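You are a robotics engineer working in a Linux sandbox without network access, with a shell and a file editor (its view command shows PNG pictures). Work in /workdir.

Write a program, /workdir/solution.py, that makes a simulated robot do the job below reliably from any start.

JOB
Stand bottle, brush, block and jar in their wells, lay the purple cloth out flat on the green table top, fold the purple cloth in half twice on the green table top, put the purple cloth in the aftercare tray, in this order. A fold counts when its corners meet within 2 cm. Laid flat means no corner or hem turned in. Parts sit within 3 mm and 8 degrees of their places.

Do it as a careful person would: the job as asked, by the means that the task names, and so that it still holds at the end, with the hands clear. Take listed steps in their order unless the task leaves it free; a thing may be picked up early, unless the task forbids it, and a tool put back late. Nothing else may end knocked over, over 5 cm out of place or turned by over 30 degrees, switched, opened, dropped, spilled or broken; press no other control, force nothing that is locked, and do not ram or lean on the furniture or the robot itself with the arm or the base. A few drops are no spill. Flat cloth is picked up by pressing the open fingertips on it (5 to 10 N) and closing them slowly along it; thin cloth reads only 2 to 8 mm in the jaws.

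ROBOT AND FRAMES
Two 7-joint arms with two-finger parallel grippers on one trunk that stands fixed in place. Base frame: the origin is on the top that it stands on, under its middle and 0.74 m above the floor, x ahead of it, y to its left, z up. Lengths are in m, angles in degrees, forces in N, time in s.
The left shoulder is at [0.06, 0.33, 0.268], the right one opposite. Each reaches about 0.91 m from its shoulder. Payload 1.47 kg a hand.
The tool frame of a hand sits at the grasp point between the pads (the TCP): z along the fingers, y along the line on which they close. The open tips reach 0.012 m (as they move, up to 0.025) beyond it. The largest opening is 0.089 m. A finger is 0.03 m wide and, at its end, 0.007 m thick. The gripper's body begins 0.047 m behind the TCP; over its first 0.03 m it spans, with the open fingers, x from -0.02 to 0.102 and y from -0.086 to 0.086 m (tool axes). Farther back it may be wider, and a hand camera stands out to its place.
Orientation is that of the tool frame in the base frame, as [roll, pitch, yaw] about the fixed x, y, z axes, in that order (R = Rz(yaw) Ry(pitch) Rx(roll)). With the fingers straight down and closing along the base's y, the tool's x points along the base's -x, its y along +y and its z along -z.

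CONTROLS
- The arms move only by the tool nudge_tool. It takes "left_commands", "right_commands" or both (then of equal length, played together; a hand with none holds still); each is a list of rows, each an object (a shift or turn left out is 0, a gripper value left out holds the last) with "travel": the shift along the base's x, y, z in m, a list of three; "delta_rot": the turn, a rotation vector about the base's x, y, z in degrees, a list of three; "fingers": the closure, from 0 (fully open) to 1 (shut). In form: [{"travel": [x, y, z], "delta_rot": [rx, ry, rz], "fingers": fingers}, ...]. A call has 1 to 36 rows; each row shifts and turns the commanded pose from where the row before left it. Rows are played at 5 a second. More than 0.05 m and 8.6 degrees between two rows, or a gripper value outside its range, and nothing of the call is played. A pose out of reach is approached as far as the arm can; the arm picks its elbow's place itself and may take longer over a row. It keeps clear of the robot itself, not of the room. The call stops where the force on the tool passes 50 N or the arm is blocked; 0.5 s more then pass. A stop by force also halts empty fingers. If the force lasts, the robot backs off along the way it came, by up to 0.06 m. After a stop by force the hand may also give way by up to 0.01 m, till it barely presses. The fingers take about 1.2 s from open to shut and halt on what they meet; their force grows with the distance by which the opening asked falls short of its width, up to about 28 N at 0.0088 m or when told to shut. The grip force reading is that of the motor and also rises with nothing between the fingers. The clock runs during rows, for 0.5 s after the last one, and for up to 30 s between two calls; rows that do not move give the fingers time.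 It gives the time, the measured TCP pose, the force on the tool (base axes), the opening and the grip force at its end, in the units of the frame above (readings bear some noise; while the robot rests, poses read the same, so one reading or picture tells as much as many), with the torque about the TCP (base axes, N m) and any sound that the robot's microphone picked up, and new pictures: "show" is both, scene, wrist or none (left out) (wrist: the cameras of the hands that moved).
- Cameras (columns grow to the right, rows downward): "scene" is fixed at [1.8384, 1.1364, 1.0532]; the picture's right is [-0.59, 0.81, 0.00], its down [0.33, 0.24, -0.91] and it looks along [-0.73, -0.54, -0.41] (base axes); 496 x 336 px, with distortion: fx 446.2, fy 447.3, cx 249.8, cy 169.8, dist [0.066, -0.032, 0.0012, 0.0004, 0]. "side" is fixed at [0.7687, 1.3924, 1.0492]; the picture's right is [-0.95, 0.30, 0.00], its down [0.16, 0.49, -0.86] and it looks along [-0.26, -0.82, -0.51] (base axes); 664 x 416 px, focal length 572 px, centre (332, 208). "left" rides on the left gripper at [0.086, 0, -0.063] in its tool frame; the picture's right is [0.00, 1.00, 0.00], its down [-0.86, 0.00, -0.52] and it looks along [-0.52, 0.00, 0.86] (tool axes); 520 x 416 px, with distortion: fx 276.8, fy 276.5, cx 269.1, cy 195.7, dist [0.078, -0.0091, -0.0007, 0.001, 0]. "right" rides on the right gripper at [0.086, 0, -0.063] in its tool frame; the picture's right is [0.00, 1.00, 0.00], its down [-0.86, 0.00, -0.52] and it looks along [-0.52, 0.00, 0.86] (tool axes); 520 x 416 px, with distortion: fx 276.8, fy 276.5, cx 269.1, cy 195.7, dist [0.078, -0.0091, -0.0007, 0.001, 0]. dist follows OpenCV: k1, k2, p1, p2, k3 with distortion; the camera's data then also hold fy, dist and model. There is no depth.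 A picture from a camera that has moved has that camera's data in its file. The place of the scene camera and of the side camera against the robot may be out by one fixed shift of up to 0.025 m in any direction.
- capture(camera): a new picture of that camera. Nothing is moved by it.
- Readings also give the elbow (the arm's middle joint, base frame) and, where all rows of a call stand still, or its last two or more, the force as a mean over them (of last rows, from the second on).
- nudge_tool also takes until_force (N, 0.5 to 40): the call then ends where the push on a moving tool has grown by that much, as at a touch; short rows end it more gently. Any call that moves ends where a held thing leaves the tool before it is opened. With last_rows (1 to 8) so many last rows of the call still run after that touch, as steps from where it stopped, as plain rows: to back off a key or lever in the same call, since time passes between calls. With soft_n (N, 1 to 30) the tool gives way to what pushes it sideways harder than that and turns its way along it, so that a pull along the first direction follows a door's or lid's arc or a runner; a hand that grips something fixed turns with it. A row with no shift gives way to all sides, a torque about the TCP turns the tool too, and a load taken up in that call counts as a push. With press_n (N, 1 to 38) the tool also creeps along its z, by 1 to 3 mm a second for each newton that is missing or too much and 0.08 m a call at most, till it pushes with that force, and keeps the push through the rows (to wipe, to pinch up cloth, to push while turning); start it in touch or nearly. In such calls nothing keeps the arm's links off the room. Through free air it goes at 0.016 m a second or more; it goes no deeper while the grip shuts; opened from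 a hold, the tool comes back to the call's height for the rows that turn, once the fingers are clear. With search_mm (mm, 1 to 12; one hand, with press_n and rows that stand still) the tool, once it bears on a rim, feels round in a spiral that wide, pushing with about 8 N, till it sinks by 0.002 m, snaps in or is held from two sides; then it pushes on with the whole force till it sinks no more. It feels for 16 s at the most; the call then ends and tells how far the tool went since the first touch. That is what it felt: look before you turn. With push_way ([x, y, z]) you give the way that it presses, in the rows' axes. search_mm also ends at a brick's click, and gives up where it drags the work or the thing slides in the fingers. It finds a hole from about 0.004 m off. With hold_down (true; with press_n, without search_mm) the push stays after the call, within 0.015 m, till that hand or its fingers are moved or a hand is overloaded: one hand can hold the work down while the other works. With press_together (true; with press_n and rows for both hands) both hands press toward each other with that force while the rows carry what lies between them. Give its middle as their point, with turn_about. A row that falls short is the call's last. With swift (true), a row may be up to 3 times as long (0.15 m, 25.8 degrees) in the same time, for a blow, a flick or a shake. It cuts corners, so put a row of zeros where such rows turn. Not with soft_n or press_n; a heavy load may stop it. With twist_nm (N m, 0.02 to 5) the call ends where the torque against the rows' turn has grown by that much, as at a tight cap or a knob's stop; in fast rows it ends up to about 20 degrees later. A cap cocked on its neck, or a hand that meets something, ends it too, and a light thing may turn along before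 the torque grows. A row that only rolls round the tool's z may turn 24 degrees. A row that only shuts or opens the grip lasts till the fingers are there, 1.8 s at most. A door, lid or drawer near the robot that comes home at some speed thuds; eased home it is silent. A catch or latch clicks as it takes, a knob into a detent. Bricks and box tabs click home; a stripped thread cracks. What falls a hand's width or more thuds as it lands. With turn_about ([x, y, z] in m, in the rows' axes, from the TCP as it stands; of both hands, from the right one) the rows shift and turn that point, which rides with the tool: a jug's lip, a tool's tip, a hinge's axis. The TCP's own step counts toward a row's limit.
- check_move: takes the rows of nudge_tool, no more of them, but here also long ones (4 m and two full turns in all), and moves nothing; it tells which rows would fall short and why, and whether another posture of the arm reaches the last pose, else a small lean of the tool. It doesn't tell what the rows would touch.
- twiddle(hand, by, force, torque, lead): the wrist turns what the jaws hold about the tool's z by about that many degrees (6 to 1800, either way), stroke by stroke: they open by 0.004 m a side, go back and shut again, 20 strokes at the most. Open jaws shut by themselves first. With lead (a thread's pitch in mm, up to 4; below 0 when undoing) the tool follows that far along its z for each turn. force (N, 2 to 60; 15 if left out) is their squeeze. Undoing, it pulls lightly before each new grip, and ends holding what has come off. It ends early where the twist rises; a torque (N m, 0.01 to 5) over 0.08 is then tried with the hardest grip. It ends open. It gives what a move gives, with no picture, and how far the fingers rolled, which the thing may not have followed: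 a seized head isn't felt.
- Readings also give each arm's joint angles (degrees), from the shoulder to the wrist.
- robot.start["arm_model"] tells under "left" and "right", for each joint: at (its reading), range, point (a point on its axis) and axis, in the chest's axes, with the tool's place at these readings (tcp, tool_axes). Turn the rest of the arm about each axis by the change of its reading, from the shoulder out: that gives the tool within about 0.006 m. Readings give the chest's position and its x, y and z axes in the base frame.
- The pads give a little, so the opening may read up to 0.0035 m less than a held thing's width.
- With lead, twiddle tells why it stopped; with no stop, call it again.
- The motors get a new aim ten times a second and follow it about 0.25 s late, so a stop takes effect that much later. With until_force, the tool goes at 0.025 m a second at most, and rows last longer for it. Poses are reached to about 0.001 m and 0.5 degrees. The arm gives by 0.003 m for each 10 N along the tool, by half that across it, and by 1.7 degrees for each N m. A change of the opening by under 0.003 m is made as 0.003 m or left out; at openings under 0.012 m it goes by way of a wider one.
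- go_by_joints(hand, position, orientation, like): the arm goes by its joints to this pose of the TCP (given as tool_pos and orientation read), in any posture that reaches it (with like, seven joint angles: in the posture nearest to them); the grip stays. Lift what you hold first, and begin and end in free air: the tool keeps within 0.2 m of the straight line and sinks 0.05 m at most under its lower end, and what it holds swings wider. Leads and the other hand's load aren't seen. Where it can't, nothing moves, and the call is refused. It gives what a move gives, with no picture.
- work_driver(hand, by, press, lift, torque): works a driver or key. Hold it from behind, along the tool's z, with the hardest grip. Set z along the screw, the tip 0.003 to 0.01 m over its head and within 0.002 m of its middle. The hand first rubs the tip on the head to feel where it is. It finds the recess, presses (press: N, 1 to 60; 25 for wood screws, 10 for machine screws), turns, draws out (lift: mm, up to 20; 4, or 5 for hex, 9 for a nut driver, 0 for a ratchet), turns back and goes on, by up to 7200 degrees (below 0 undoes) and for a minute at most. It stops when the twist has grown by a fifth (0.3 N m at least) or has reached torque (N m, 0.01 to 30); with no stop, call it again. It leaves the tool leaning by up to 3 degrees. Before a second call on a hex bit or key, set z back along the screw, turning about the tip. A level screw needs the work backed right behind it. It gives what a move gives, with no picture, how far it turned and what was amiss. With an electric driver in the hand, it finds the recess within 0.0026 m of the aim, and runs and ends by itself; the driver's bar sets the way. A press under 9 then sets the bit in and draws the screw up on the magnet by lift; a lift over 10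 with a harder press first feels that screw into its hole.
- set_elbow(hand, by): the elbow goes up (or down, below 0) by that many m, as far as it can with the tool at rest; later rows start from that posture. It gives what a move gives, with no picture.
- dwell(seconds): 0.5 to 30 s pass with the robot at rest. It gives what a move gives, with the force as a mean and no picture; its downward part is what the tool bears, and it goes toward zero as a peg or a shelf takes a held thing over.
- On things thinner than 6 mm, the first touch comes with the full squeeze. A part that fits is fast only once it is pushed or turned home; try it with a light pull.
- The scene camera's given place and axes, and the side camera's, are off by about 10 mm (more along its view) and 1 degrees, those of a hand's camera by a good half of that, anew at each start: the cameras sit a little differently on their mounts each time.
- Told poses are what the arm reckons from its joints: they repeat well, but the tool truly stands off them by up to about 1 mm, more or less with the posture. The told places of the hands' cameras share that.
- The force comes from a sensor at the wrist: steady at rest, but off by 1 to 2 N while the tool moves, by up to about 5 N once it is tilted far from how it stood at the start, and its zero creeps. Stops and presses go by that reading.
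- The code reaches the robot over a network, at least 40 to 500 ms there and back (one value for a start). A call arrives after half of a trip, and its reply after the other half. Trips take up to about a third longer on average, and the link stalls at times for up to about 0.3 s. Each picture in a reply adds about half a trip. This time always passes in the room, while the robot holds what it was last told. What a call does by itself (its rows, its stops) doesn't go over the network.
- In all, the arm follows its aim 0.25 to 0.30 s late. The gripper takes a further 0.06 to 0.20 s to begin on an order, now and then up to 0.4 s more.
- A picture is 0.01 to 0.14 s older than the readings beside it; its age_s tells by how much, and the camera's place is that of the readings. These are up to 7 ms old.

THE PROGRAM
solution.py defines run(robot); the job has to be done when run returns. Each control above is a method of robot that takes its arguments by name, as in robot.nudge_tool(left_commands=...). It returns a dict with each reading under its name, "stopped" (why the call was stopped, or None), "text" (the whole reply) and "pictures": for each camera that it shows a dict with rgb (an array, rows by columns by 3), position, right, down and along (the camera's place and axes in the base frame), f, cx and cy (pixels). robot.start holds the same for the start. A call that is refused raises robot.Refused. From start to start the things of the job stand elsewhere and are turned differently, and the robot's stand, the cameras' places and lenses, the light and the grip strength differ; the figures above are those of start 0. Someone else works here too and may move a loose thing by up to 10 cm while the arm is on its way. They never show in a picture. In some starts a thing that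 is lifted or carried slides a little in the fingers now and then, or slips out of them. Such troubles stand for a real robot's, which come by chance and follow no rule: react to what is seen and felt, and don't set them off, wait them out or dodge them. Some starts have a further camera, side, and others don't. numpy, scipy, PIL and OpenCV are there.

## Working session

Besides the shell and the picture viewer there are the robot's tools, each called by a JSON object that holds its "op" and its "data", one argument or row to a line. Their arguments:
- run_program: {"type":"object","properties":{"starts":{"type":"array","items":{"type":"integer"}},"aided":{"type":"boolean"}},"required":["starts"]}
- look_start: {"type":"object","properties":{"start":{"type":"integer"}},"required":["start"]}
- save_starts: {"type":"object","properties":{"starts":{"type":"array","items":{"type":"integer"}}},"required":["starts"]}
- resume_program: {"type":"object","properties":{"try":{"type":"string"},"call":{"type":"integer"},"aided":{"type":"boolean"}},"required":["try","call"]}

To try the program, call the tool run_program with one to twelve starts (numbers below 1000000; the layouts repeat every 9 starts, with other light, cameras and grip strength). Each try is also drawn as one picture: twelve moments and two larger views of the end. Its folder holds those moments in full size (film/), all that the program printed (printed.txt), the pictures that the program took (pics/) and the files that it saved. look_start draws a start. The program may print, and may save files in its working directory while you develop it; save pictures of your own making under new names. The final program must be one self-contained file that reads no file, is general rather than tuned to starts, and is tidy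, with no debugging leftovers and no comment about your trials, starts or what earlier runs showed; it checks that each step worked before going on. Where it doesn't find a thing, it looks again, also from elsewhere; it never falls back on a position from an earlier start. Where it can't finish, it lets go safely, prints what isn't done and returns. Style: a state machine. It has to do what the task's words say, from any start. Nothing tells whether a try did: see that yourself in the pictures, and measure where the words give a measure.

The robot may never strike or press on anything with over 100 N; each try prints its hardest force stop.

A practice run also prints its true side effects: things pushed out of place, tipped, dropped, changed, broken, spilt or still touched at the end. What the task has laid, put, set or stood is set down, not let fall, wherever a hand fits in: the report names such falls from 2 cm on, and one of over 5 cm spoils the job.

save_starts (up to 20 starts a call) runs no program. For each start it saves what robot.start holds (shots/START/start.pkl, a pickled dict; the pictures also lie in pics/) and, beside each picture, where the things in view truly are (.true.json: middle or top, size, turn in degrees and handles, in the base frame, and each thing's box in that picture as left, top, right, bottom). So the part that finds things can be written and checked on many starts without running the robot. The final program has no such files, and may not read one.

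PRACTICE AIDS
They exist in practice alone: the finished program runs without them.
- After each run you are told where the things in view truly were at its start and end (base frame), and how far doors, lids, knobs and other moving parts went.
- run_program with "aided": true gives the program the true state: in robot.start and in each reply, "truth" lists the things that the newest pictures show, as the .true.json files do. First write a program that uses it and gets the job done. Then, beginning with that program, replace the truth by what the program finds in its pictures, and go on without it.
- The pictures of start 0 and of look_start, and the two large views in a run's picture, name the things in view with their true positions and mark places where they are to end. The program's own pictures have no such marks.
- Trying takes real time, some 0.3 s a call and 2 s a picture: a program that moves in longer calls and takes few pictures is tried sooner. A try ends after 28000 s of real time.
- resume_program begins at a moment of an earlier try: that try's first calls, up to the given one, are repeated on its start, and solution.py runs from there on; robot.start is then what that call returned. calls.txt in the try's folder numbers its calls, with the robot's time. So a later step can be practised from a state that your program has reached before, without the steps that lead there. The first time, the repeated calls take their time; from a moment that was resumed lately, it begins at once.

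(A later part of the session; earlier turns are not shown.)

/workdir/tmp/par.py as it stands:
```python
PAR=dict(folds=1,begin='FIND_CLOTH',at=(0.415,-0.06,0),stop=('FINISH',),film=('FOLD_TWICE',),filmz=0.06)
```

View /workdir/tmp/m.png

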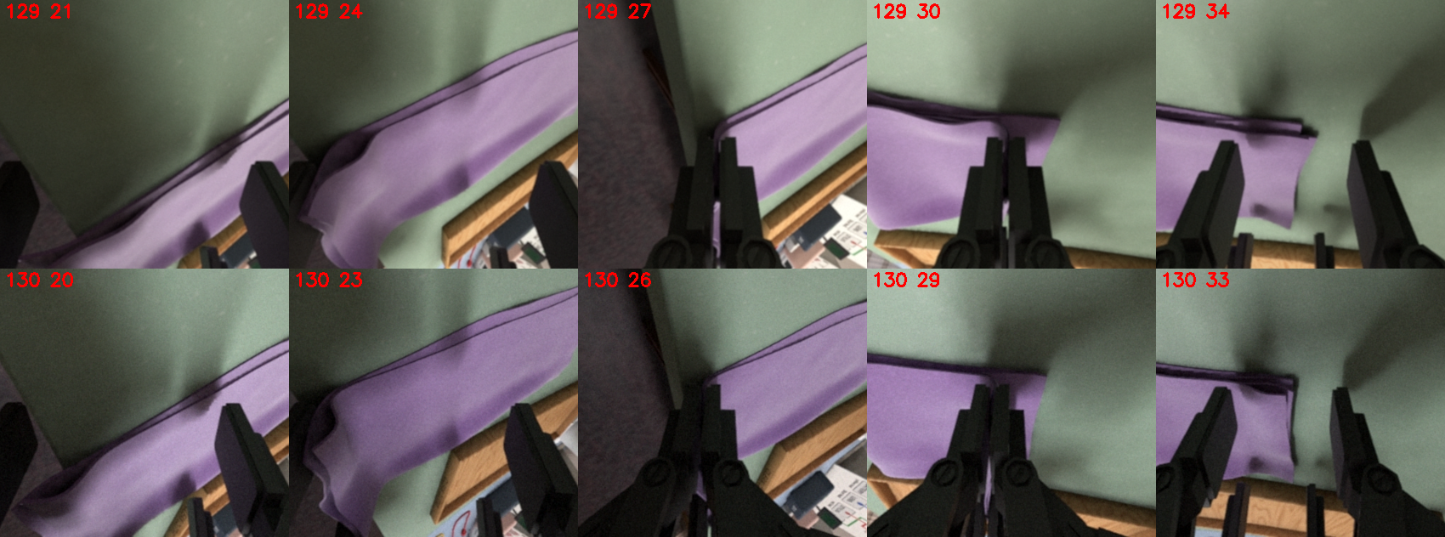

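```bash
cd /workdir && ls && cat dev/j.sh && cat dev/f2.py && cat dev/drag.py && wc -l src/*.py
```

```text
dev
pics
runs
shots
solution.py
src
src_078
start0
summ.py
tmp
#!/bin/bash
cd /workdir; echo "PAR=dict($1)" > tmp/par.py; shift; python3 dev/build.py tmp/par.py dev/log.py dev/truth.py dev/trace.py "$@"; python3 -c "import ast;ast.parse(open('solution.py').read())"
import sys,glob,re,numpy as np
np.set_printoptions(linewidth=200,precision=1,suppress=True)
R=[]
for r in sorted(glob.glob('/workdir/runs/*_start*')):
    n=int(r.split('/')[-1][:3])
    if n<int(sys.argv[1]): continue
    try: L=open(r+'/log.txt').read().split('\n')
    except: continue
    last=None;seen=None;edge=None;S={};seq=[];sc=[]
    for l in L:
        if l.startswith('> TRUE cloth [['): last=np.array(eval(l[l.index('[['):l.index(']]')+2]),float)
        elif l.startswith('> cloth [['): seen=1e3*np.array(eval(l[l.index('[['):l.index(']]')+2]),float)
        elif l.startswith('> edge'): 
            w=l.split()
            if float(w[2])>0.7 and int(w[3])>25: edge=1e3*float(w[4])
        elif l.startswith('> scooped') and ',' in l: sc=eval(l[10:])
        elif l.startswith('STATE') and last is not None:
            s=l.split()[1];S[s]=(last,seen,edge);seq.append(s)
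    if not all(k in S for k in('FOLD_ONCE','FOLD_TWICE','STOW_CLOTH')) or seq.count('FOLD_TWICE')!=1 or 'FAULT' in ''.join(L): continue
    F=S['FOLD_ONCE'][0];m=F.mean(0);pick=lambda sx,sy:int(np.argmax((F-m)@[sx,sy,0]))
    o=[pick(-1,-1),pick(-1,1),pick(1,-1),pick(1,1)]
    s,seen,edge=S['FOLD_TWICE'];s=s[o];p=S['STOW_CLOTH'][0][o];F=F[o]
    e=seen[0,0]-s[:2,0].min();off=p[2:,0].mean()-p[:2,0].mean()
    R.append((off,e,edge-543.5,s[2,0]-543.5,s[3,0]-543.5,F[2,0]-F[0,0],F[3,0]-F[1,0],p[2:,1].mean()-p[:2,1].mean(),seen[0,1]-s[:2,1].min(),seen[1,0]-s[2:,0].max(),np.linalg.norm(seen[1]-seen[0]),r.split('/')[-1],sc))
print('off  e_near e_edge | overhang upper lower | flat right,left length | dy ey | e_far len')
for x in sorted(R,key=lambda x:x[0]): print('%5.1f %5.1f %5.1f | %3.0f %3.0f | %3.0f %3.0f | %5.1f %5.1f | %5.1f %3.0f %s %s'%x)
A=np.array([x[:11] for x in R if abs(x[0])<20]);print(A.mean(0),A.std(0));print(np.corrcoef(A.T)[0].round(2)*100)
for cols in ([1],[2],[1,2],[1,2,4],[1,2,3,4]):
    X=np.c_[A[:,cols],np.ones(len(A))];b=np.linalg.lstsq(X,A[:,0],rcond=None)[0];print(cols,b,(A[:,0]-X@b).std().round(2))
import sys,glob,re,numpy as np
np.set_printoptions(linewidth=200,precision=1,suppress=True)
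R=[]
for r in sorted(glob.glob('/workdir/runs/*_start*')):
    n=int(r.split('/')[-1][:3])
    if n<int(sys.argv[1]): continue
    try: L=open(r+'/log.txt').read().split('\n')
    except: continue
    last=None;seen=None;edge=None;S={};seq=[];sc=None
    for l in L:
        if l.startswith('> TRUE cloth [['): last=np.array(eval(l[l.index('[['):l.index(']]')+2]),float)
        elif l.startswith('> cloth [['): seen=np.array(eval(l[l.index('[['):l.index(']]')+2]),float)
        elif l.startswith('> edge'): 
            w=l.split()
            if float(w[2])>0.7 and int(w[3])>25: edge=float(w[4])
        elif l.startswith('> scooped'): sc=l[10:]
        elif l.startswith('STATE') and last is not None:
            s=l.split()[1];S[s]=(last,seen,edge,list(seq));seq.append(s)
    if not all(k in S for k in('STOW_CLOTH','FINISH')) or seq.count('STOW_CLOTH')!=1 or 'FAULT' in ''.join(L): continue
    p,seen,edge,sq=S['STOW_CLOTH'];t=S['FINISH'][0]
    o=np.argsort(p[:,2]+0.01*p[:,0]);p,t=p[o],t[o]
    tt=(t-t[0])[:,[1,0,2]]*(-1,1,1);pp=p-p[0]
    sp=lambda c:np.linalg.norm(c[:,None]-c,axis=-1).max()
    k=sq[::-1].index('FOLD_TWICE') if 'FOLD_TWICE' in sq else len(sq)
    R.append((tt[3,0]-pp[3,0],r.split('/')[-1].ljust(14),'table',pp[1:,0],'drag',(tt-pp)[1:,0],'over %.0f'%(1e3*(seen[1:3,0].mean()-edge)),'len %.0f'%(1e3*(seen[1:3,0].mean()-seen[[0,3],0].mean())),'true len %.0f'%(1e3*seen[1:3,0].mean()-p[0,0]),'shifts',sq[len(sq)-k:].count('SHIFT_CLOTH'),sc,'sp %.0f %.0f'%(sp(p),sp(t))))
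for x in sorted(R,key=lambda x:x[0]): print(*x[1:])
   141 src/a_head.py
   205 src/b_arm.py
   362 src/c_rig.py
   129 src/d_view.py
   231 src/e_shapes.py
   231 src/f_things.py
   181 src/g_plan.py
   127 src/h_cloth.py
   216 src/i_fold.py
   148 src/l_scene.py
   471 src/m_job.py
  2442 total
```

```bash
cd /workdir && cat src/i_fold.py
```

```text
# ---------------------------------------------------------------- ways of the hands with the cloth

EDGE_PINCH, HEM_PINCH = 0.028, 0.036
MOST_SHIFT = 0.04  # of the wooden tray, to make room
FOLD_SKEW = 0.5  # lets the lower layer reach farther, by what the outside of the second fold takes up


def tips_at(point, R):
    """The pose that puts the shut fingertips at the point."""
    return Pose(np.asarray(point, float) - TIP * R[:, 2], R)


def bar_paths(bars, first, yaws):
    """Each hand's poses at the ends of a bar, given as rows of (middle, bearing, roll, length).

    The hand `first` has the end from which the bearing runs; the roll points the fingers to its right.
    """
    second = HANDS[1 - HANDS.index(first)]
    return {hand: [tips_at(middle + end * length / 2 * heading(angle),
                           turn(heading(angle), -roll) @ hand_axes(angle + yaw))
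                   for middle, angle, roll, length in bars]
            for hand, end, yaw in zip((first, second), (-1, 1), yaws)}


def ways_to_hold(bars, firsts=("left",)):
    """The paths for a bar, with each hand's camera facing either way along it."""
    return (bar_paths(bars, first, yaws) for first in firsts for yaws in ((180, 180), (0, 180), (180, 0), (0, 0)))


def flat_spot(obstacles, edge):
    """Where the cloth can be swept out with the most room at its sides, and that room."""
    half = CLOTH_SIDE / 2
    border = block_points(np.linspace(-half - 0.05, half, 34), (-half, half), (0.012,))
    y, yaw = block_points(np.arange(-0.22, -0.03, 0.003), range(-12, 13, 2), (0,)).T[:2]
    axes = turn(UP, yaw[:, None])
    middles = np.c_[edge - 0.018 - half * np.abs(axes[:, 0, :2]).sum(1), y, 0 * y]
    points = middles[:, None] + border @ axes.transpose(0, 2, 1)
    room = np.min([box.distance(points).min(1) for box in obstacles], 0)
    best = (np.minimum(room, 0.035) - 0.0007 * np.abs(yaw) - 0.05 * np.abs(y + 0.13)).argmax()
    return Pose(middles[best], axes[best]), room[best]


def easing_push(board, tray, edge):
    """Where along the wooden tray's right side to push and how far, for the most room from the least shift."""
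    def merit(push):
        along, depth = push
        shift = depth * WoodenTray.stance ** 2 / (WoodenTray.stance ** 2 + along ** 2)
        pushed = board.nudged(np.array([0, shift, 0, 0, 0, np.degrees(shift * along) / WoodenTray.stance ** 2]))
        room = flat_spot([Box(pushed, WoodenTray.size), Box(tray, Tray.size)], edge)[1]
        return min(room, 0.021) - 0.1 * shift - (shift > MOST_SHIFT)

    return max(itertools.product(np.linspace(-0.135, 0.135, 5), np.arange(0.012, 0.07, 0.005)), key=merit)


def drawing_way(cloth, spot, scene):
    """From a pinch near the middle of the cloth's right edge, off any rim, across the spot to the aftercare tray."""
    R, middle = hand_axes(180), cloth.middle[0] - 0.012
    others = [box for box in scene.obstacles() if box.pose is not scene.board]

    def pinch_at(x, inset):
        edge = cloth.outline[np.abs(cloth.outline[:, 0] - x) < 0.015]
        return np.array([x, edge[edge[:, 1] < edge[:, 1].mean(), 1].max() + inset + EDGE_PINCH / 2, 0])

    def room(point):
        pads = point + block_points((-0.015, 0.015), np.linspace(-1, 1, 5) * (EDGE_PINCH / 2 + 0.008), (0,))
        beyond = (np.abs(scene.board.local(pads)[:, :2]) - np.array(WoodenTray.size[:2]) / 2).max(1)
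        return min(np.abs(beyond + 0.005).min() - 0.005, hand_clearance([tips_at(point, R)], EDGE_PINCH, others), 0.008)

    reach = min(0.06, 0.3 * np.ptp(cloth.outline[:, 0]))
    grips = [(dx, inset, pinch_at(middle + dx, inset))
             for dx in np.linspace(-reach, reach, 25) for inset in (0.008, 0.02, 0.035, 0.05, 0.07)]
    _, grip = max(((min(room(p), 2 * room(p)) - 0.1 * abs(dx) - 0.3 * inset, p) for dx, inset, p in grips), key=rating)
    x = spot.p[0] + grip[0] - middle - 0.004
    end = np.array([x, scene.tray.apply((x - scene.tray.p[0], 0.097, 0))[1] + 0.05, 0.004])
    farthest = np.array([x, max(end[1] - 0.022, spot.p[1] - 0.13), 0.008])
    end[1] = max(end[1], farthest[1])
    print('draw', grip, room(grip), end)
    return [tips_at(p, R) for p in (grip + 0.035 * UP, grip + 0.05 * UP, at_height(0.4 * end + 0.6 * grip, 0.06),
                                    farthest + (0, 0.06, 0.032), farthest, end)]


def pinches_at(cloth, a, b, inset):
    """Where to pinch the cloth near the ends of the hem a-b."""
    along = unit(b - a)
    inward = (inset + HEM_PINCH / 2) * np.cross(along, UP)
    return [cloth.onto(corner + inward + end * (0.009 + inset / 2) * along) for corner, end in ((a, 1), (b, -1))]


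def laying_bars(a, b, turned_over, spot):
    """From pinches at a and b, up till the cloth hangs free, and out over the table's edge."""
    middle, span, inward = (a + b) / 2, np.linalg.norm(b - a), np.cross(unit(b - a), UP)
    end = bearing(spot.R[:, 0]) - 90
    twist = wrap(bearing(b - a) - end + 180 * turned_over)
    pinch = [(middle + z * UP, end + twist, 0, span) for z in (0.15, 0.012)]
    lift = [(middle + 0.02 * inward + 0.05 * UP, end + twist, 0),
            (0.7 * spot.apply((0, 0, 0.2)) + 0.3 * at_height(middle, 0.2), end + 0.75 * twist, 0),
            (spot.apply((-0.02, 0, 0.28)), end + 0.2 * twist, 15)]
    sweep = [(-0.09, 0.28, 28), (-0.168, 0.248, 35), (-0.088, 0.219, 28), (-0.009, 0.183, 21), (0.062, 0.136, 14),
             (0.103, 0.101, 8), (0.132, 0.076, 3), (0.153, 0.056, 0), (0.167, 0.04, 0), (0.176, 0.025, 0),
             (0.182, 0.012, 0)]
    return pinch + [(*bar, span - 0.004) for bar in lift + [(spot.apply((u, 0, z)), end, roll) for u, z, roll in sweep]]


def shortened(path):
    """A sweep that starts as this one does, but ends well on the table."""
    return [pose.shifted((-0.25 * (pose.p[0] - path[0].p[0]), 0, 0)) for pose in path]


def laying_plans(cloth, facing, deeper, spot):
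    """For each hem, the likeliest first, the ways to take it; turning the cloth over comes second."""
    options = [(flaw + 0.02 * turned_over, a, b, turned_over)
               for flaw, a, b in cloth.hems(facing) for turned_over in (False, True)]
    return ([paths for inset in (0.004, 0.015)
             for paths in ways_to_hold(laying_bars(*pinches_at(cloth, a, b, inset + deeper), turned_over, spot))]
            for _, a, b, turned_over in sorted(options, key=rating))


def pulling_bars(cloth, spot, inset=0.0):
    """Fingertips stroke the near corners outward, press on them, and draw the cloth back to the spot.

    Where the near hem is not whole, they press on the nearest stretch of cloth that is wide enough.
    """
    def bars(near, down, hold, inner_span, span):
        start, end = bearing(near.R[:, 0]) - 90, bearing(spot.R[:, 0]) - 90
        span -= 2 * inset
        inner_span = min(inner_span, span)
        return [(near.apply(down + 0.15 * UP), start, 0, inner_span), (near.apply(down), start, 0, inner_span),
                (near.apply(hold), start, 0, span), (spot.apply(hold - (CLOTH_SIDE / 2, 0, 0)), end, 0, span + 0.002)]

    right, left = cloth.corners[[0, 3]]
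    if abs(cloth.sides[3] - CLOTH_SIDE) < 0.025:
        near = Pose((right + left) / 2, turn(UP, bearing(left - right) - 90))
        down, hold = block_points((0.035, 0.007), (0,), (0.004,))
        return bars(near, down, hold, CLOTH_SIDE - 0.085, CLOTH_SIDE - 0.024)
    near, across = cloth.near_side, np.linspace(-1, 1, 59) * (CLOTH_SIDE / 2 - 0.022)
    for depth in np.arange(0.014, 0.15, 0.01):
        covered = across[cloth.covers(near.apply(block_points((depth,), across, (0,)))) > 0.007]
        if len(covered) and np.ptp(covered) > 0.15:
            hold = np.array([depth, (covered[0] + covered[-1]) / 2, 0.012])
            return bars(near, hold + 0.01 * UP, hold, np.ptp(covered), np.ptp(covered))
    return None


def halving_bars(near, far, crease):
    """From a pinch at both ends of the cloth's middle line, up, and out toward the left to the crease's place."""
    middle, span = (near + far) / 2, np.linalg.norm(far - near) - 0.022
    start = bearing(far - near) + FOLD_SKEW
    lift = [(middle + z * UP, start, 0, span) for z in (0.15, 0.012, 0.15)]
    sweep = [(-0.215, 0.145, 12), (-0.215, 0.136, 20), (-0.135, 0.112, 24), (-0.07, 0.064, 25), (-0.032, 0.032, 25),
             (-0.012, 0.016, 25), (-0.004, 0.009, 25), (0, 0.005, 25)]
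    return lift + [(crease + (0, y, z), 0, roll, span) for y, z, roll in sweep]


SCOOP_ROLL = 32
OVERHANG = 0.018  # of the far corner that reaches least
PACKET_GRIP = 0.029  # past the bulge of the crease, which the upper finger would drag along


def shift_to_edge(cloth, length, edge):
    """Where to press on the folded cloth and where to slide that place, unless its end overhangs as it should."""
    far, corners = cloth.far_side, cloth.corners[1:3]
    if -0.003 < corners[:, 0].min() - edge - OVERHANG < 0.007 and abs(cloth.angle) < 5:
        return None
    goal = Pose(np.array([edge + OVERHANG - far.local(corners)[:, 0].min(), far.p[1], 0]), np.eye(3))
    back = Pose(np.array([-0.04 if goal.p[0] > far.p[0] else 0.04 - length, 0, 0]), np.eye(3))
    return far @ back, goal @ back


def scoop_pose(point, axes, roll, opening):
    """The pose, rolled from those axes toward the table, that puts the far fingertip's inner edge at the point."""
    R = turn((0, 1, 0), roll) @ axes
    outward = R[:, 1] * np.sign(R[0, 1])
    return Pose(point - (tip_reach(opening) + 0.0015) * R[:, 2] - opening / 2 * outward, R)


def scoop_at(brink, axes, depth):
    """Poses that bring one finger up under cloth that overhangs the table's edge, and those in which they shut."""
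    way = [(0.038, 0.17), (0.038, 0.02), (0.038, -0.033), (0.007, -0.033),
           (0.003, -0.004), (-0.001, 0.007), (-0.005, 0.009)]
    come = [scoop_pose(brink + (x, 0, z), axes, SCOOP_ROLL - 14 * (z > 0.1), MAX_OPENING) for x, z in way]
    shut = [scoop_pose(brink + (-0.005 - (depth - 0.005) * share ** 2, 0, 0.009), axes, SCOOP_ROLL,
                       MAX_OPENING + share * (0.003 - MAX_OPENING)) for share in np.linspace(0, 1, 9)[1:]]
    return come, shut


def page_turn(hand, far, near, edge):
    """Poses that scoop up the hem at `far`, turn it over onto `near`, and come away; the hands lean apart."""
    axes, brink = hand_axes(270 if hand == "left" else 90, -13), np.array([edge, far[1], 0])
    held = brink + (-0.006, 0, 0.009)
    laid = near + (far[0] - held[0] + 0.011, 0, 0.017)
    bow = ((0.15, 0.035), (0.35, 0.072), (0.55, 0.083), (0.79, 0.074), (0.9, 0.045), (0.968, 0.018), (1, 0))
    arc = [scoop_pose(held + share * (laid - held) + z * UP, axes,
                      SCOOP_ROLL - (SCOOP_ROLL + 5) * min(1, 1.4 * share), 0.003) for share, z in bow]
    away = [arc[-1].shifted((x, 0, z)) for x, z in ((-0.024, 0), (-0.024, 0.04), (0.06, 0.11))]
    return *scoop_at(brink, axes, edge - held[0]), arc, away


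def stowing_way(cloth, edge, tray):
    """Poses that scoop up the packet by its crease, swing it round to face the tray, and draw it over the rim."""
    def crease_at(point, angle, roll):
        return tips_at(point, turn(heading(angle + 90), roll) @ hand_axes(angle + 90))

    def compartment(y, z):
        return tray.apply((Tray.compartment_x + 0.002, y, z))

    crease = cloth.far_side.p
    brink = np.array([edge, crease[1], 0])
    end = bearing(tray.R[:, 0]) - 90 - bearing(crease - cloth.corners[[0, 3]].mean(0))
    middle, lead = crease - (CLOTH_SIDE / 4, 0, 0), CLOTH_SIDE / 4 - PACKET_GRIP
    pivot = [crease_at(middle + share ** 2 * (compartment(0.24, 0) - middle) + lead * heading(share * end)
                       + (0.03 * np.sin(np.pi * share), 0, 0.02), share * end, SCOOP_ROLL * (1 - share / 2))
             for share in (0.25, 0.5, 0.75, 1)]
    bow = ((0.13, 0.045, 16), (0.03, 0.05, 10), (0.02 - lead, 0.035, 2), (-lead, 0.018, 0))
    over = [crease_at(compartment(y, z), end, roll) for y, z, roll in bow]
    depth = max(0.005, PACKET_GRIP - (crease[0] - edge))
    return *scoop_at(brink, hand_axes(90), depth), pivot + over, [over[-1].raised(0.1)]
```

```bash
cd /workdir && cat src/m_job.py
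```

```text
# ---------------------------------------------------------------- the job

class State(enum.Enum):
    SURVEY = enum.auto()
    FIND_PARTS = enum.auto()
    REACH_PART = enum.auto()
    GRIP_PART = enum.auto()
    CARRY_PART = enum.auto()
    SEAT_PART = enum.auto()
    CHECK_PART = enum.auto()
    PUT_BACK_PART = enum.auto()
    SET_DOWN_PART = enum.auto()
    FIND_CLOTH = enum.auto()
    MAKE_ROOM = enum.auto()
    DRAW_CLOTH = enum.auto()
    LAY_FLAT = enum.auto()
    PULL_BACK = enum.auto()
    FOLD_ONCE = enum.auto()
    FOLD_TWICE = enum.auto()
    STOW_CLOTH = enum.auto()
    CHECK_TRAY = enum.auto()
    SHIFT_CLOTH = enum.auto()
    LET_GO = enum.auto()
    FINISH = enum.auto()
    DONE = enum.auto()


CLOTH_STEPS = ("lay the cloth flat", "fold it once", "fold it a second time", "put it in the aftercare tray")
FLAT, STRIP, PACKET, STOWED = range(1, 5)


class Job:
    """The state machine.  Each state's method does its step and returns the next state."""

    MOST_VISITS = {State.FIND_CLOTH: 80, State.DRAW_CLOTH: 12, State.LAY_FLAT: 16, State.PULL_BACK: 16,
                   State.FOLD_ONCE: 6, State.FOLD_TWICE: 8, State.STOW_CLOTH: 6, State.SHIFT_CLOTH: 10}
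    MOST_TROUBLES = 7

    def __init__(self, robot):
        self.rig, self.scene = Rig(robot), Scene()
        self.visits, self.troubles = collections.Counter(), collections.Counter()
        self.views, self.failed_picks = [], []
        self.transfer = self.gripped = self.cloth = self.expected = self.shift = None
        self.trailing = np.array([0, 1.0, 0])
        self.steps_done, self.missed_pinches, self.eased = 0, 0, False

    def run(self):
        state = State.SURVEY
        while state is not State.DONE:
            state = self.step(state)

    def step(self, state):
        self.visits[state] += 1
        if self.visits[state] > self.MOST_VISITS.get(state, 30):
            return State.FINISH
        try:
            return getattr(self, state.name.lower())()
        except (Trouble, self.rig.robot.Refused, *UNMEASURABLE) as trouble:
            print(f"{state.name}: {trouble}")
            return self.after_trouble(state)

    def after_trouble(self, state):
        self.troubles[state, self.part] += 1
        if state is State.FINISH:
            return State.DONE
        if state is State.GRIP_PART:
            self.failed_picks.append(self.transfer.pick)
        if state in (State.CARRY_PART, State.SEAT_PART) and self.holds_part():
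            return State.PUT_BACK_PART
        return State.FINISH if self.troubles[state, self.part] > self.MOST_TROUBLES else State.LET_GO

    def let_go(self):
        """Free the hands, then look afresh at what is to be done."""
        self.rig.let_go()
        if not (self.scene.tray and self.scene.board):
            return State.SURVEY
        return State.FIND_PARTS if self.part else State.FIND_CLOTH

    def finish(self):
        """Say what, if anything, is not done, and leave the hands empty and clear."""
        undone = [f"stand the {part.name} in its well" for part in PARTS if part not in self.scene.seated]
        undone += CLOTH_STEPS[self.steps_done:]
        print("Not done: " + ", ".join(undone) + "." if undone else "The job is done.")
        self.rig.let_go()
        return State.DONE

    @property
    def part(self):
        return next((part for part in PARTS if part not in self.scene.seated), None)

    def holds_part(self):
        return abs(self.rig.opening("right") - self.transfer.width) < 0.005

    # ------------------------------------------------------------ looking round

    def survey(self):
        """Look at the table from several sides, to find the trays and the cameras' true places."""
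        rig, scene = self.rig, self.scene
        aside = ((0, 0), (0.03, -0.07), (-0.03, 0.05))[self.troubles[State.SURVEY, self.part] % 3]
        for hand, thing, point in (("left", WoodenTray, (0.32, 0.2)), ("right", Tray, (0.32, -0.27))):
            views = [rig.look_at(hand, np.add(point, aside), 0.42, (0, 30, -30, 60, -60)),
                     rig.look_at(hand, np.add(point, aside), 0.34)]
            pose = calibrate_on(views, thing)
            if not pose:
                raise Trouble(f"the {hand} camera's pictures of the tray do not agree")
            if thing is Tray:
                scene.tray = pose
            else:
                scene.board = pose
        scene.update_wells(views)
        self.views = views
        return State.FIND_PARTS if scene.find_parts(views) or scene.seated else State.REACH_PART

    def see_tray(self):
        """A picture of the aftercare tray from its far side, where no part hides another."""
        rig, scene = self.rig, self.scene
        for _ in range(3):
            before = scene.tray
            view = rig.look_at("right", before.apply((-0.04, 0, 0)), 0.3, (180, 200, 160), (0, -12, 12),
                               scene.obstacles())
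            if not scene.update_tray([view]):
                scene.update_tray([rig.look_at("right", (0.33, -0.3), 0.42)])
            elif np.linalg.norm(scene.tray.p - before.p) < 0.03:
                return view
        raise Trouble("the aftercare tray is not to be seen")

    def find_parts(self):
        """See which parts stand in their wells, and look for the others from more and more places."""
        rig, scene = self.rig, self.scene
        self.views = views = [self.see_tray()]
        scene.update_wells(views)
        missing = [part for part in PARTS if part not in scene.seated]
        for point, height, yaws in (((0.36, -0.2), 0.4, (180, 210, 150)), ((0.33, -0.23), 0.36, (270, 240, 90)),
                                    ((0.4, -0.08), 0.36, (180, 150, 210)), ((0.25, -0.12), 0.36, (240, 210, 180))):
            if missing:
                views.append(rig.look_at("right", point, height, yaws))
                scene.update_board(views)
                missing = scene.find_parts(views)
        if self.part in missing:
            raise Trouble(f"the {self.part.name} is not to be seen")
        return State.REACH_PART if self.part else State.FIND_CLOTH

    # ------------------------------------------------------------ the parts

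    def reach_part(self):
        """Hover over the part and make sure that it still stands there."""
        rig, scene, part = self.rig, self.scene, self.part
        before = scene.loose[part]
        plan = plan_transfer(rig, part, before, part.seat(scene.tray), scene.obstacles(part), self.failed_picks)
        rig.travel("right", plan.hover, [plan.pick, *plan.way, plan.place, plan.place.raised(0.1)],
                   0.08, scene.obstacles(), plan.posture)
        now = scene.find_part([rig.look("right")] + ([] if plan.into_well else self.views), part)
        if not now:
            raise Trouble(f"the {part.name} is not where it was")
        shift = part.middle(now) - part.middle(before)
        if np.linalg.norm(shift) > 0.005 or abs(now.R[:, 2] @ before.R[:, 2]) < 0.99:
            return State.REACH_PART
        self.transfer = replace(plan, pick=plan.pick.shifted(shift))
        return State.GRIP_PART

    def grip_part(self):
        rig, part, plan = self.rig, self.part, self.transfer
        rig.move({"right": [plan.hover]}, openings={"right": plan.width + 0.016}, rest=2)
        if rig.move({"right": [plan.pick]}, 0.025, rest=1, until_force=6):
            raise Trouble(f"the fingers met something on the way to the {part.name}")
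        rig.grip({"right": plan.width - 0.012}, steps=3)
        if not self.holds_part():
            raise Trouble(f"the fingers did not close on the {part.name}")
        if plan.into_well:
            view = self.scene.of_held(rig.look("right"), part)
            held = foot_in_view(view, part, view.tool @ plan.grasp.inverse()).pose
            self.transfer = replace(plan, grasp=held.inverse() @ view.tool)
            self.gripped = pose_in_hand(view, part, self.transfer.grasp.inverse())
        del self.scene.loose[part]
        return State.CARRY_PART

    def carry_part(self):
        rig, plan = self.rig, self.transfer
        rig.move({"right": plan.way[:1]}, 0.1)
        rig.move({"right": plan.way[1:]}, 0.15, rest=1)
        if rig.move({"right": [plan.place.raised(0.032)]}, 0.025, rest=1, until_force=3):
            rig.withdraw({"right": 0.008 * UP})
        return State.SEAT_PART if plan.into_well else State.SET_DOWN_PART

    def seat_part(self):
        """Line the part up with its well by a picture that shows both, and lower it in."""
        rig, scene, part, plan = self.rig, self.scene, self.part, self.transfer
        if not self.holds_part():
            raise Trouble(f"the {part.name} has slipped out")
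        view = rig.look("right")
        held = held_in_view(scene.of_held(view, part), part, plan.grasp, self.gripped)
        if not scene.update_tray([view], [held.apply(part.corners)]):
            raise Trouble("the tray is not where it was")
        seat = scene.well_in_view(view, part, held)
        spin = bearing(held.R[:, 0]) if part.round else bearing(seat.R[:, 0])
        upright = turn(UP, wrap(spin - bearing(held.R[:, 0]), 180) + bearing(held.R[:, 0]))
        place = Pose(seat.p, upright) @ held.inverse() @ view.tool
        place = Pose(place.p + rig.aim["right"].p - view.tool.p, place.R)
        print('step', place.p - rig.aim['right'].p, rig.aim['right'].turn_to(place))
        rig.move({"right": [place.raised(0.028)]}, 0.05, rest=1)
        rig.move({"right": [place.raised(-0.004)]}, 0.02, until_force=5)
        if rig.pose("right").p[2] > place.p[2] + 0.006:
            rig.play({"right": [{}] * 5}, press_n=6, search_mm=4, push_way=[0, 0, -1])
        if rig.pose("right").p[2] > place.p[2] + 0.012:
            rig.move({"right": [place.raised(0.032)]}, 0.05, rest=2)
            raise Trouble(f"the {part.name} does not go into its well")
        rig.grip({"right": plan.width + 0.008})
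        rig.move({"right": [rig.aim["right"].raised(0.07)]}, 0.1, rest=1)
        return State.CHECK_PART

    def check_part(self):
        scene, part = self.scene, self.part
        views = [self.rig.look("right")]
        body = part.seat(scene.tray).apply(part.corners)
        if not (scene.update_tray(views, [body]) and scene.sits_in_well(views, part)):
            return State.FIND_PARTS
        scene.seated.add(part)
        return State.REACH_PART if self.part in scene.loose else State.FIND_PARTS

    def put_back_part(self):
        """Set the held part down where it came from, so that the hand is free to look round."""
        rig, plan = self.rig, self.transfer
        way = [rig.aim["right"], *plan.way[::-1]]
        nearest = 1 + int(np.argmin([np.linalg.norm(pose.p - way[0].p) for pose in way[1:]]))
        rig.move({"right": way[nearest:]}, 0.1)
        self.transfer = replace(plan, place=plan.pick)
        return State.SET_DOWN_PART

    def set_down_part(self):
        rig, plan = self.rig, self.transfer
        rig.move({"right": [plan.place.raised(-0.006)]}, 0.025, until_force=3)
        rig.grip({"right": plan.width + 0.012}, steps=3)
        rig.withdraw({"right": 0.09 * UP})
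        return State.FIND_PARTS

    # ------------------------------------------------------------ the cloth

    def park(self, hand):
        place = np.array([0.4, 0.26 if hand == "left" else -0.41, 0.22])
        if np.linalg.norm(self.rig.aim[hand].p - place) > 0.02:
            self.rig.travel(hand, Pose(place, hand_axes(180)), obstacles=self.scene.obstacles())

    def see_cloth(self, z=0.002):
        """Get the whole cloth into one picture, looking where it should be and then elsewhere."""
        rig, scene = self.rig, self.scene
        places = [scene.board.p if self.expected is None else self.expected, (0.36, -0.13), (0.34, 0.2), (0.33, -0.3)]
        for attempt in range(7):
            if not places:
                break
            place = places.pop(0)
            hand, other = HANDS if place[1] > 0.05 else HANDS[::-1]
            self.park(other)
            view = rig.look_at(hand, (np.clip(place[0], 0.3, 0.42), place[1]), 0.39 + 0.015 * attempt,
                               obstacles=scene.obstacles())
            self.cloth = cloth = Patch.seen_in(view, z)
            if cloth and not len(cloth.cut):
                self.expected = cloth.middle
                return view
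            if cloth:
                places.insert(0, cloth.middle + 0.025 * unit(cloth.cut.mean(0) - cloth.middle))
        raise Trouble("the cloth is not to be seen")

    def find_cloth(self):
        """See how the cloth lies, and so what is to be done with it next."""
        scene = self.scene
        view = self.see_cloth()
        cloth = self.cloth
        scene.update_edge([view])
        scene.update_board([view])
        if view.camera is self.rig.cameras["right"] and not scene.update_tray([view]):
            self.see_tray()
        print('cloth', cloth.corners[:, :2].round(4).tolist(), cloth.sides, round(cloth.area / CLOTH_SIDE ** 2, 3))
        if self.steps_done >= PACKET and scene.in_compartment(cloth.middle[None], 0.0):
            return State.CHECK_TRAY
        play = 0.004 * np.clip(1 + self.visits[State.LAY_FLAT], 2, 4)
        if cloth.is_rectangle(*FLAT_SIZE, play) and cloth.middle[1] < 0.05:
            self.steps_done = FLAT
            return State.FOLD_ONCE
        if self.steps_done in (FLAT, STRIP) and cloth.is_rectangle(*STRIP_SIZE, 0.015):
            self.steps_done = STRIP
            self.shift = shift_to_edge(cloth, CLOTH_SIDE, scene.edge)
            return State.SHIFT_CLOTH if self.shift else State.FOLD_TWICE
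        if self.steps_done in (STRIP, PACKET) and cloth.is_rectangle(*PACKET_SIZE, 0.017):
            self.steps_done = PACKET
            self.shift = shift_to_edge(cloth, CLOTH_SIDE / 2, scene.edge)
            return State.SHIFT_CLOTH if self.shift else State.STOW_CLOTH
        self.steps_done = 0
        if cloth.middle[1] > 0.05:
            return State.MAKE_ROOM
        if cloth.outline[:, 0].max() > scene.edge - 0.004 and pulling_bars(cloth, cloth.near_side):
            return State.PULL_BACK
        return State.LAY_FLAT if cloth.hems(self.trailing) and self.missed_pinches < 3 else State.DRAW_CLOTH

    def make_room(self):
        """Where the trays stand too close for the cloth, ease the wooden one aside."""
        rig, scene = self.rig, self.scene
        if self.eased or flat_spot(scene.obstacles(), scene.edge)[1] > 0.012:
            return State.DRAW_CLOTH
        board = Pose(scene.board.p, turn(UP, wrap(bearing(scene.board.R[:, 0]), 180)))
        along, depth = easing_push(board, scene.tray, scene.edge)
        print('push', along, depth)
        R, touch = hand_axes(bearing(board.R[:, 0]) + 180), -WoodenTray.size[1] / 2 - 0.014
        way = [tips_at(board.apply((along, touch + y, z)), R) for y, z in
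               ((-0.011, 0.05), (-0.011, 0.005), (depth, 0.005), (depth - 0.012, 0.005), (depth - 0.012, 0.06))]
        self.park("right")
        rig.travel("left", way[0], way[1:], 0.0, scene.obstacles())
        rig.move({"left": way[1:2]}, 0.05, rest=3)
        self.eased = True
        rig.move({"left": way[2:3]}, 0.025, until_force=12)
        rig.move({"left": [rig.aim["left"].shifted(pose.p - way[2].p) for pose in way[3:]]}, 0.08)
        return State.FIND_CLOTH

    def draw_cloth(self):
        """Pinch the middle of the cloth's right edge and draw it out onto the free table."""
        rig, scene = self.rig, self.scene
        spot, _ = flat_spot(scene.obstacles(), scene.edge)
        left = np.array([0, 1.0, 0])
        way = drawing_way(self.cloth, spot, scene)
        self.park("right")
        rig.travel("left", way[0], way[1:], EDGE_PINCH, scene.obstacles())
        rig.pinch(["left"], left)
        rig.move({"left": way[1:]}, 0.1, rest=2)
        rig.stroke(["left"], 0.032, -left, 5, press_n=3)
        rig.withdraw({"left": 0.06 * UP})
        self.expected, self.trailing, self.missed_pinches = spot.p, left, 0
        return State.FIND_CLOTH

    def lay_flat(self):
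        """Take the cloth by two corners, let it hang, and sweep it out till that hem hangs over the table's edge.

        The sweep is brisk, so that the lower corners trail and cannot tuck themselves under.
        A cloth that is still bunched up could slide off the edge, and is only swept out on the table.
        """
        rig, scene = self.rig, self.scene
        spot, _ = flat_spot(scene.obstacles(), scene.edge)
        plans = laying_plans(self.cloth, self.trailing, 0.008 * self.missed_pinches, spot)
        try:
            paths = rig.bring_both(HEM_PINCH, scene.obstacles(), plans)
        except OutOfReach:
            return State.DRAW_CLOTH
        inward = unit(sum(path[2].p - path[1].p for path in paths.values()) * (1, 1, 0))
        rig.move({hand: path[1:2] for hand, path in paths.items()}, rest=1)
        self.missed_pinches += 1
        rig.pinch(HANDS, inward)
        self.missed_pinches = 0
        rig.carry({hand: path[2:7] for hand, path in paths.items()})
        spread = self.cloth.area > 0.62 * CLOTH_SIDE ** 2 and all(map(rig.holds, HANDS))
        sweeps = {hand: (path[6:] if spread else shortened(path[6:]))[1:] for hand, path in paths.items()}
        rig.carry(sweeps, 0.5, swift=True)
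        rig.stroke(HANDS, 0.05, spot.R[:, 0], 4)
        rig.withdraw(dict.fromkeys(HANDS, (0.01, 0, 0.06)))
        self.expected, self.trailing = spot.apply((0.03, 0, 0)), -spot.R[:, 0]
        return State.FIND_CLOTH

    def pull_back(self):
        """Press on the near corners and slide the cloth back onto the table, which smooths its far hem."""
        rig, scene = self.rig, self.scene
        spot, _ = flat_spot(scene.obstacles(), scene.edge)
        plans = (ways_to_hold(pulling_bars(self.cloth, spot, inset)) for inset in (0, 0.006, 0.015, 0.03))
        paths = rig.bring_both(0.003, scene.obstacles(), plans)
        rig.move({hand: path[1:2] for hand, path in paths.items()}, 0.12, rest=1)
        rig.move({hand: path[2:3] for hand, path in paths.items()}, 0.04, rest=1)
        rig.slide({hand: path[3] for hand, path in paths.items()})
        self.expected = spot.p
        return State.FIND_CLOTH

    def fold_once(self):
        """Lift the flat cloth by its middle line, so that its halves meet, and sweep them out together."""
        rig, scene, corners = self.rig, self.scene, self.cloth.corners
        near, far = corners[[0, 3]].mean(0), corners[[1, 2]].mean(0)
        crease = np.array([scene.edge - 0.012 - CLOTH_SIDE / 2, self.cloth.middle[1] + 0.105, 0])
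        bars = halving_bars(near, far, crease)
        paths = rig.bring_both(HEM_PINCH, scene.obstacles(), [ways_to_hold(bars, HANDS)])
        rig.move({hand: [path[1].raised(0.07)] for hand, path in paths.items()}, rest=2)
        rig.move({hand: [path[1].shifted(self.centring(hand, near, far))] for hand, path in paths.items()}, 0.1, rest=1)
        rig.pinch(HANDS)
        rig.carry({hand: path[2:5] for hand, path in paths.items()})
        rig.carry({hand: path[5:] for hand, path in paths.items()}, 0.5, swift=True)
        rig.stroke(HANDS, 0.03, np.array([0, 1.0, 0]), 3)
        rig.withdraw(dict.fromkeys(HANDS, (0, 0.02, 0.05)), 0.06)
        return State.FIND_CLOTH

    def centring(self, hand, near, far):
        """The shift that brings a hand over the cloth's middle line, by a close look at the end that it hovers over."""
        view = self.rig.look(hand)
        share = 0.1 if view.tool.p[0] < (near[0] + far[0]) / 2 else 0.9
        line, cloth = Pose(near + share * (far - near), turn(UP, bearing(far - near))), Patch.seen_in(view)
        offset = cloth.off_middle(line) if cloth else None
        print('centring', hand, line.p, offset)
        return (offset or 0.0) * line.R[:, 1]

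    def fold_twice(self):
        """Scoop up the strip's end where it overhangs the table, and turn it over like a page."""
        rig, scene = self.rig, self.scene
        corners, edge = self.from_both_sides()
        length = min(self.cloth.sides[0], FLAT_SIZE[0]) * unit(corners[1] - corners[0])
        moves = {hand: page_turn(hand, near + length + (0, 0.014 * side, 0), near + (0, 0.009 * side - 0.002, 0), edge)
                 for hand, near, side in (("right", corners[0], 1), ("left", corners[3], -1))}
        rig.bring_both(0.003, scene.obstacles(), [[{hand: sum(parts, []) for hand, parts in moves.items()}]])
        come, shut, arc, away = ({hand: parts[k] for hand, parts in moves.items()} for k in range(4))
        rig.scoop(come, shut)
        rig.carry(arc)
        if not all(map(rig.holds, HANDS)):
            self.steps_done = 0
        rig.stroke(HANDS, 0.05, np.array([-1.0, 0, 0]), 5)
        rig.move({hand: path[1:] for hand, path in away.items()}, 0.08)
        return State.FIND_CLOTH

    def from_both_sides(self):
        """The cloth's corners and the table's edge; a look from the opposite side cancels the camera's error."""
        rig, scene, corners, edge = self.rig, self.scene, self.cloth.corners, self.scene.edge
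        yaws = bearing(rig.aim["right"].R[:, 0]) + np.array([0, 25, -25])
        view = rig.look_at("right", self.cloth.middle, 0.39, yaws, obstacles=scene.obstacles())
        other = Patch.seen_in(view)
        print('other', other and (other.corners - corners)[:, :2].round(4).tolist())
        if not other or np.abs(other.corners - corners).max() > 0.015:
            return corners, edge
        scene.update_edge([view])
        print('cloth', ((corners + other.corners) / 2)[:, :2].round(4).tolist(), 'mean')
        print('edge', 1, 99, (edge + scene.edge) / 2)
        return (corners + other.corners) / 2, (edge + scene.edge) / 2

    def stow_cloth(self):
        """Scoop up the packet by its crease and lay it into the tray's compartment."""
        rig, scene = self.rig, self.scene
        come, shut, way, away = stowing_way(self.cloth, scene.edge, scene.tray)
        rig.travel("right", come[0], come[1:] + shut + way + away, MAX_OPENING, scene.obstacles())
        rig.scoop({"right": come}, {"right": shut})
        rig.carry({"right": way}, 0.06)
        rig.stroke(["right"], 0.02, -scene.tray.R[:, 1], 3)
        rig.withdraw({"right": 0.1 * UP}, 0.06)
        self.expected = scene.tray.apply((Tray.compartment_x, 0, 0))
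        return State.CHECK_TRAY

    def check_tray(self):
        """See that the folded cloth lies within its compartment, and the parts still in their wells."""
        scene = self.scene
        scene.update_wells([self.see_tray()])
        self.see_cloth(Tray.floor + 0.004)
        cloth = self.cloth
        print('cloth', cloth.corners[:, :2].round(4).tolist(), cloth.sides, round(cloth.area / CLOTH_SIDE ** 2, 3))
        if not scene.in_compartment(cloth.middle[None], 0.0):
            return State.FIND_CLOTH
        if not cloth.is_rectangle(*PACKET_SIZE, 0.025):
            self.steps_done = STRIP
            return State.FINISH
        if not scene.in_compartment(cloth.outline, 0.004):
            goal = scene.tray.apply((Tray.compartment_x, 0, 0))
            lead = 0.02 * unit(goal - cloth.middle)
            self.shift = [Pose(point + lead, scene.tray.R) for point in (cloth.middle, goal)]
            return State.SHIFT_CLOTH
        self.steps_done = STOWED
        return State.FIND_PARTS if self.part else State.FINISH

    def shift_cloth(self):
        """Press spread fingertips on the folded cloth, and slide it to where it is wanted."""
        rig, obstacles, opening = self.rig, self.scene.obstacles(), 0.07
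        start, goal = self.shift
        stages = (start.raised(0.06), start.raised(0.02), goal.raised(0.005))
        ways = [[tips_at(pose.p, pose.R @ hand_axes(yaw)) for pose in stages] for yaw in (180, 0, 270, 90)]
        way = max(ways, key=lambda way: min(hand_clearance(way, opening, obstacles), 0.01))
        self.park("left")
        rig.travel("right", way[0], way[1:], opening, obstacles)
        rig.move({"right": way[1:2]}, 0.05, rest=1)
        rig.slide({"right": way[2]})
        self.expected = self.cloth.middle + goal.p - start.p
        return State.FIND_CLOTH


def run(robot):
    Job(robot).run()
```

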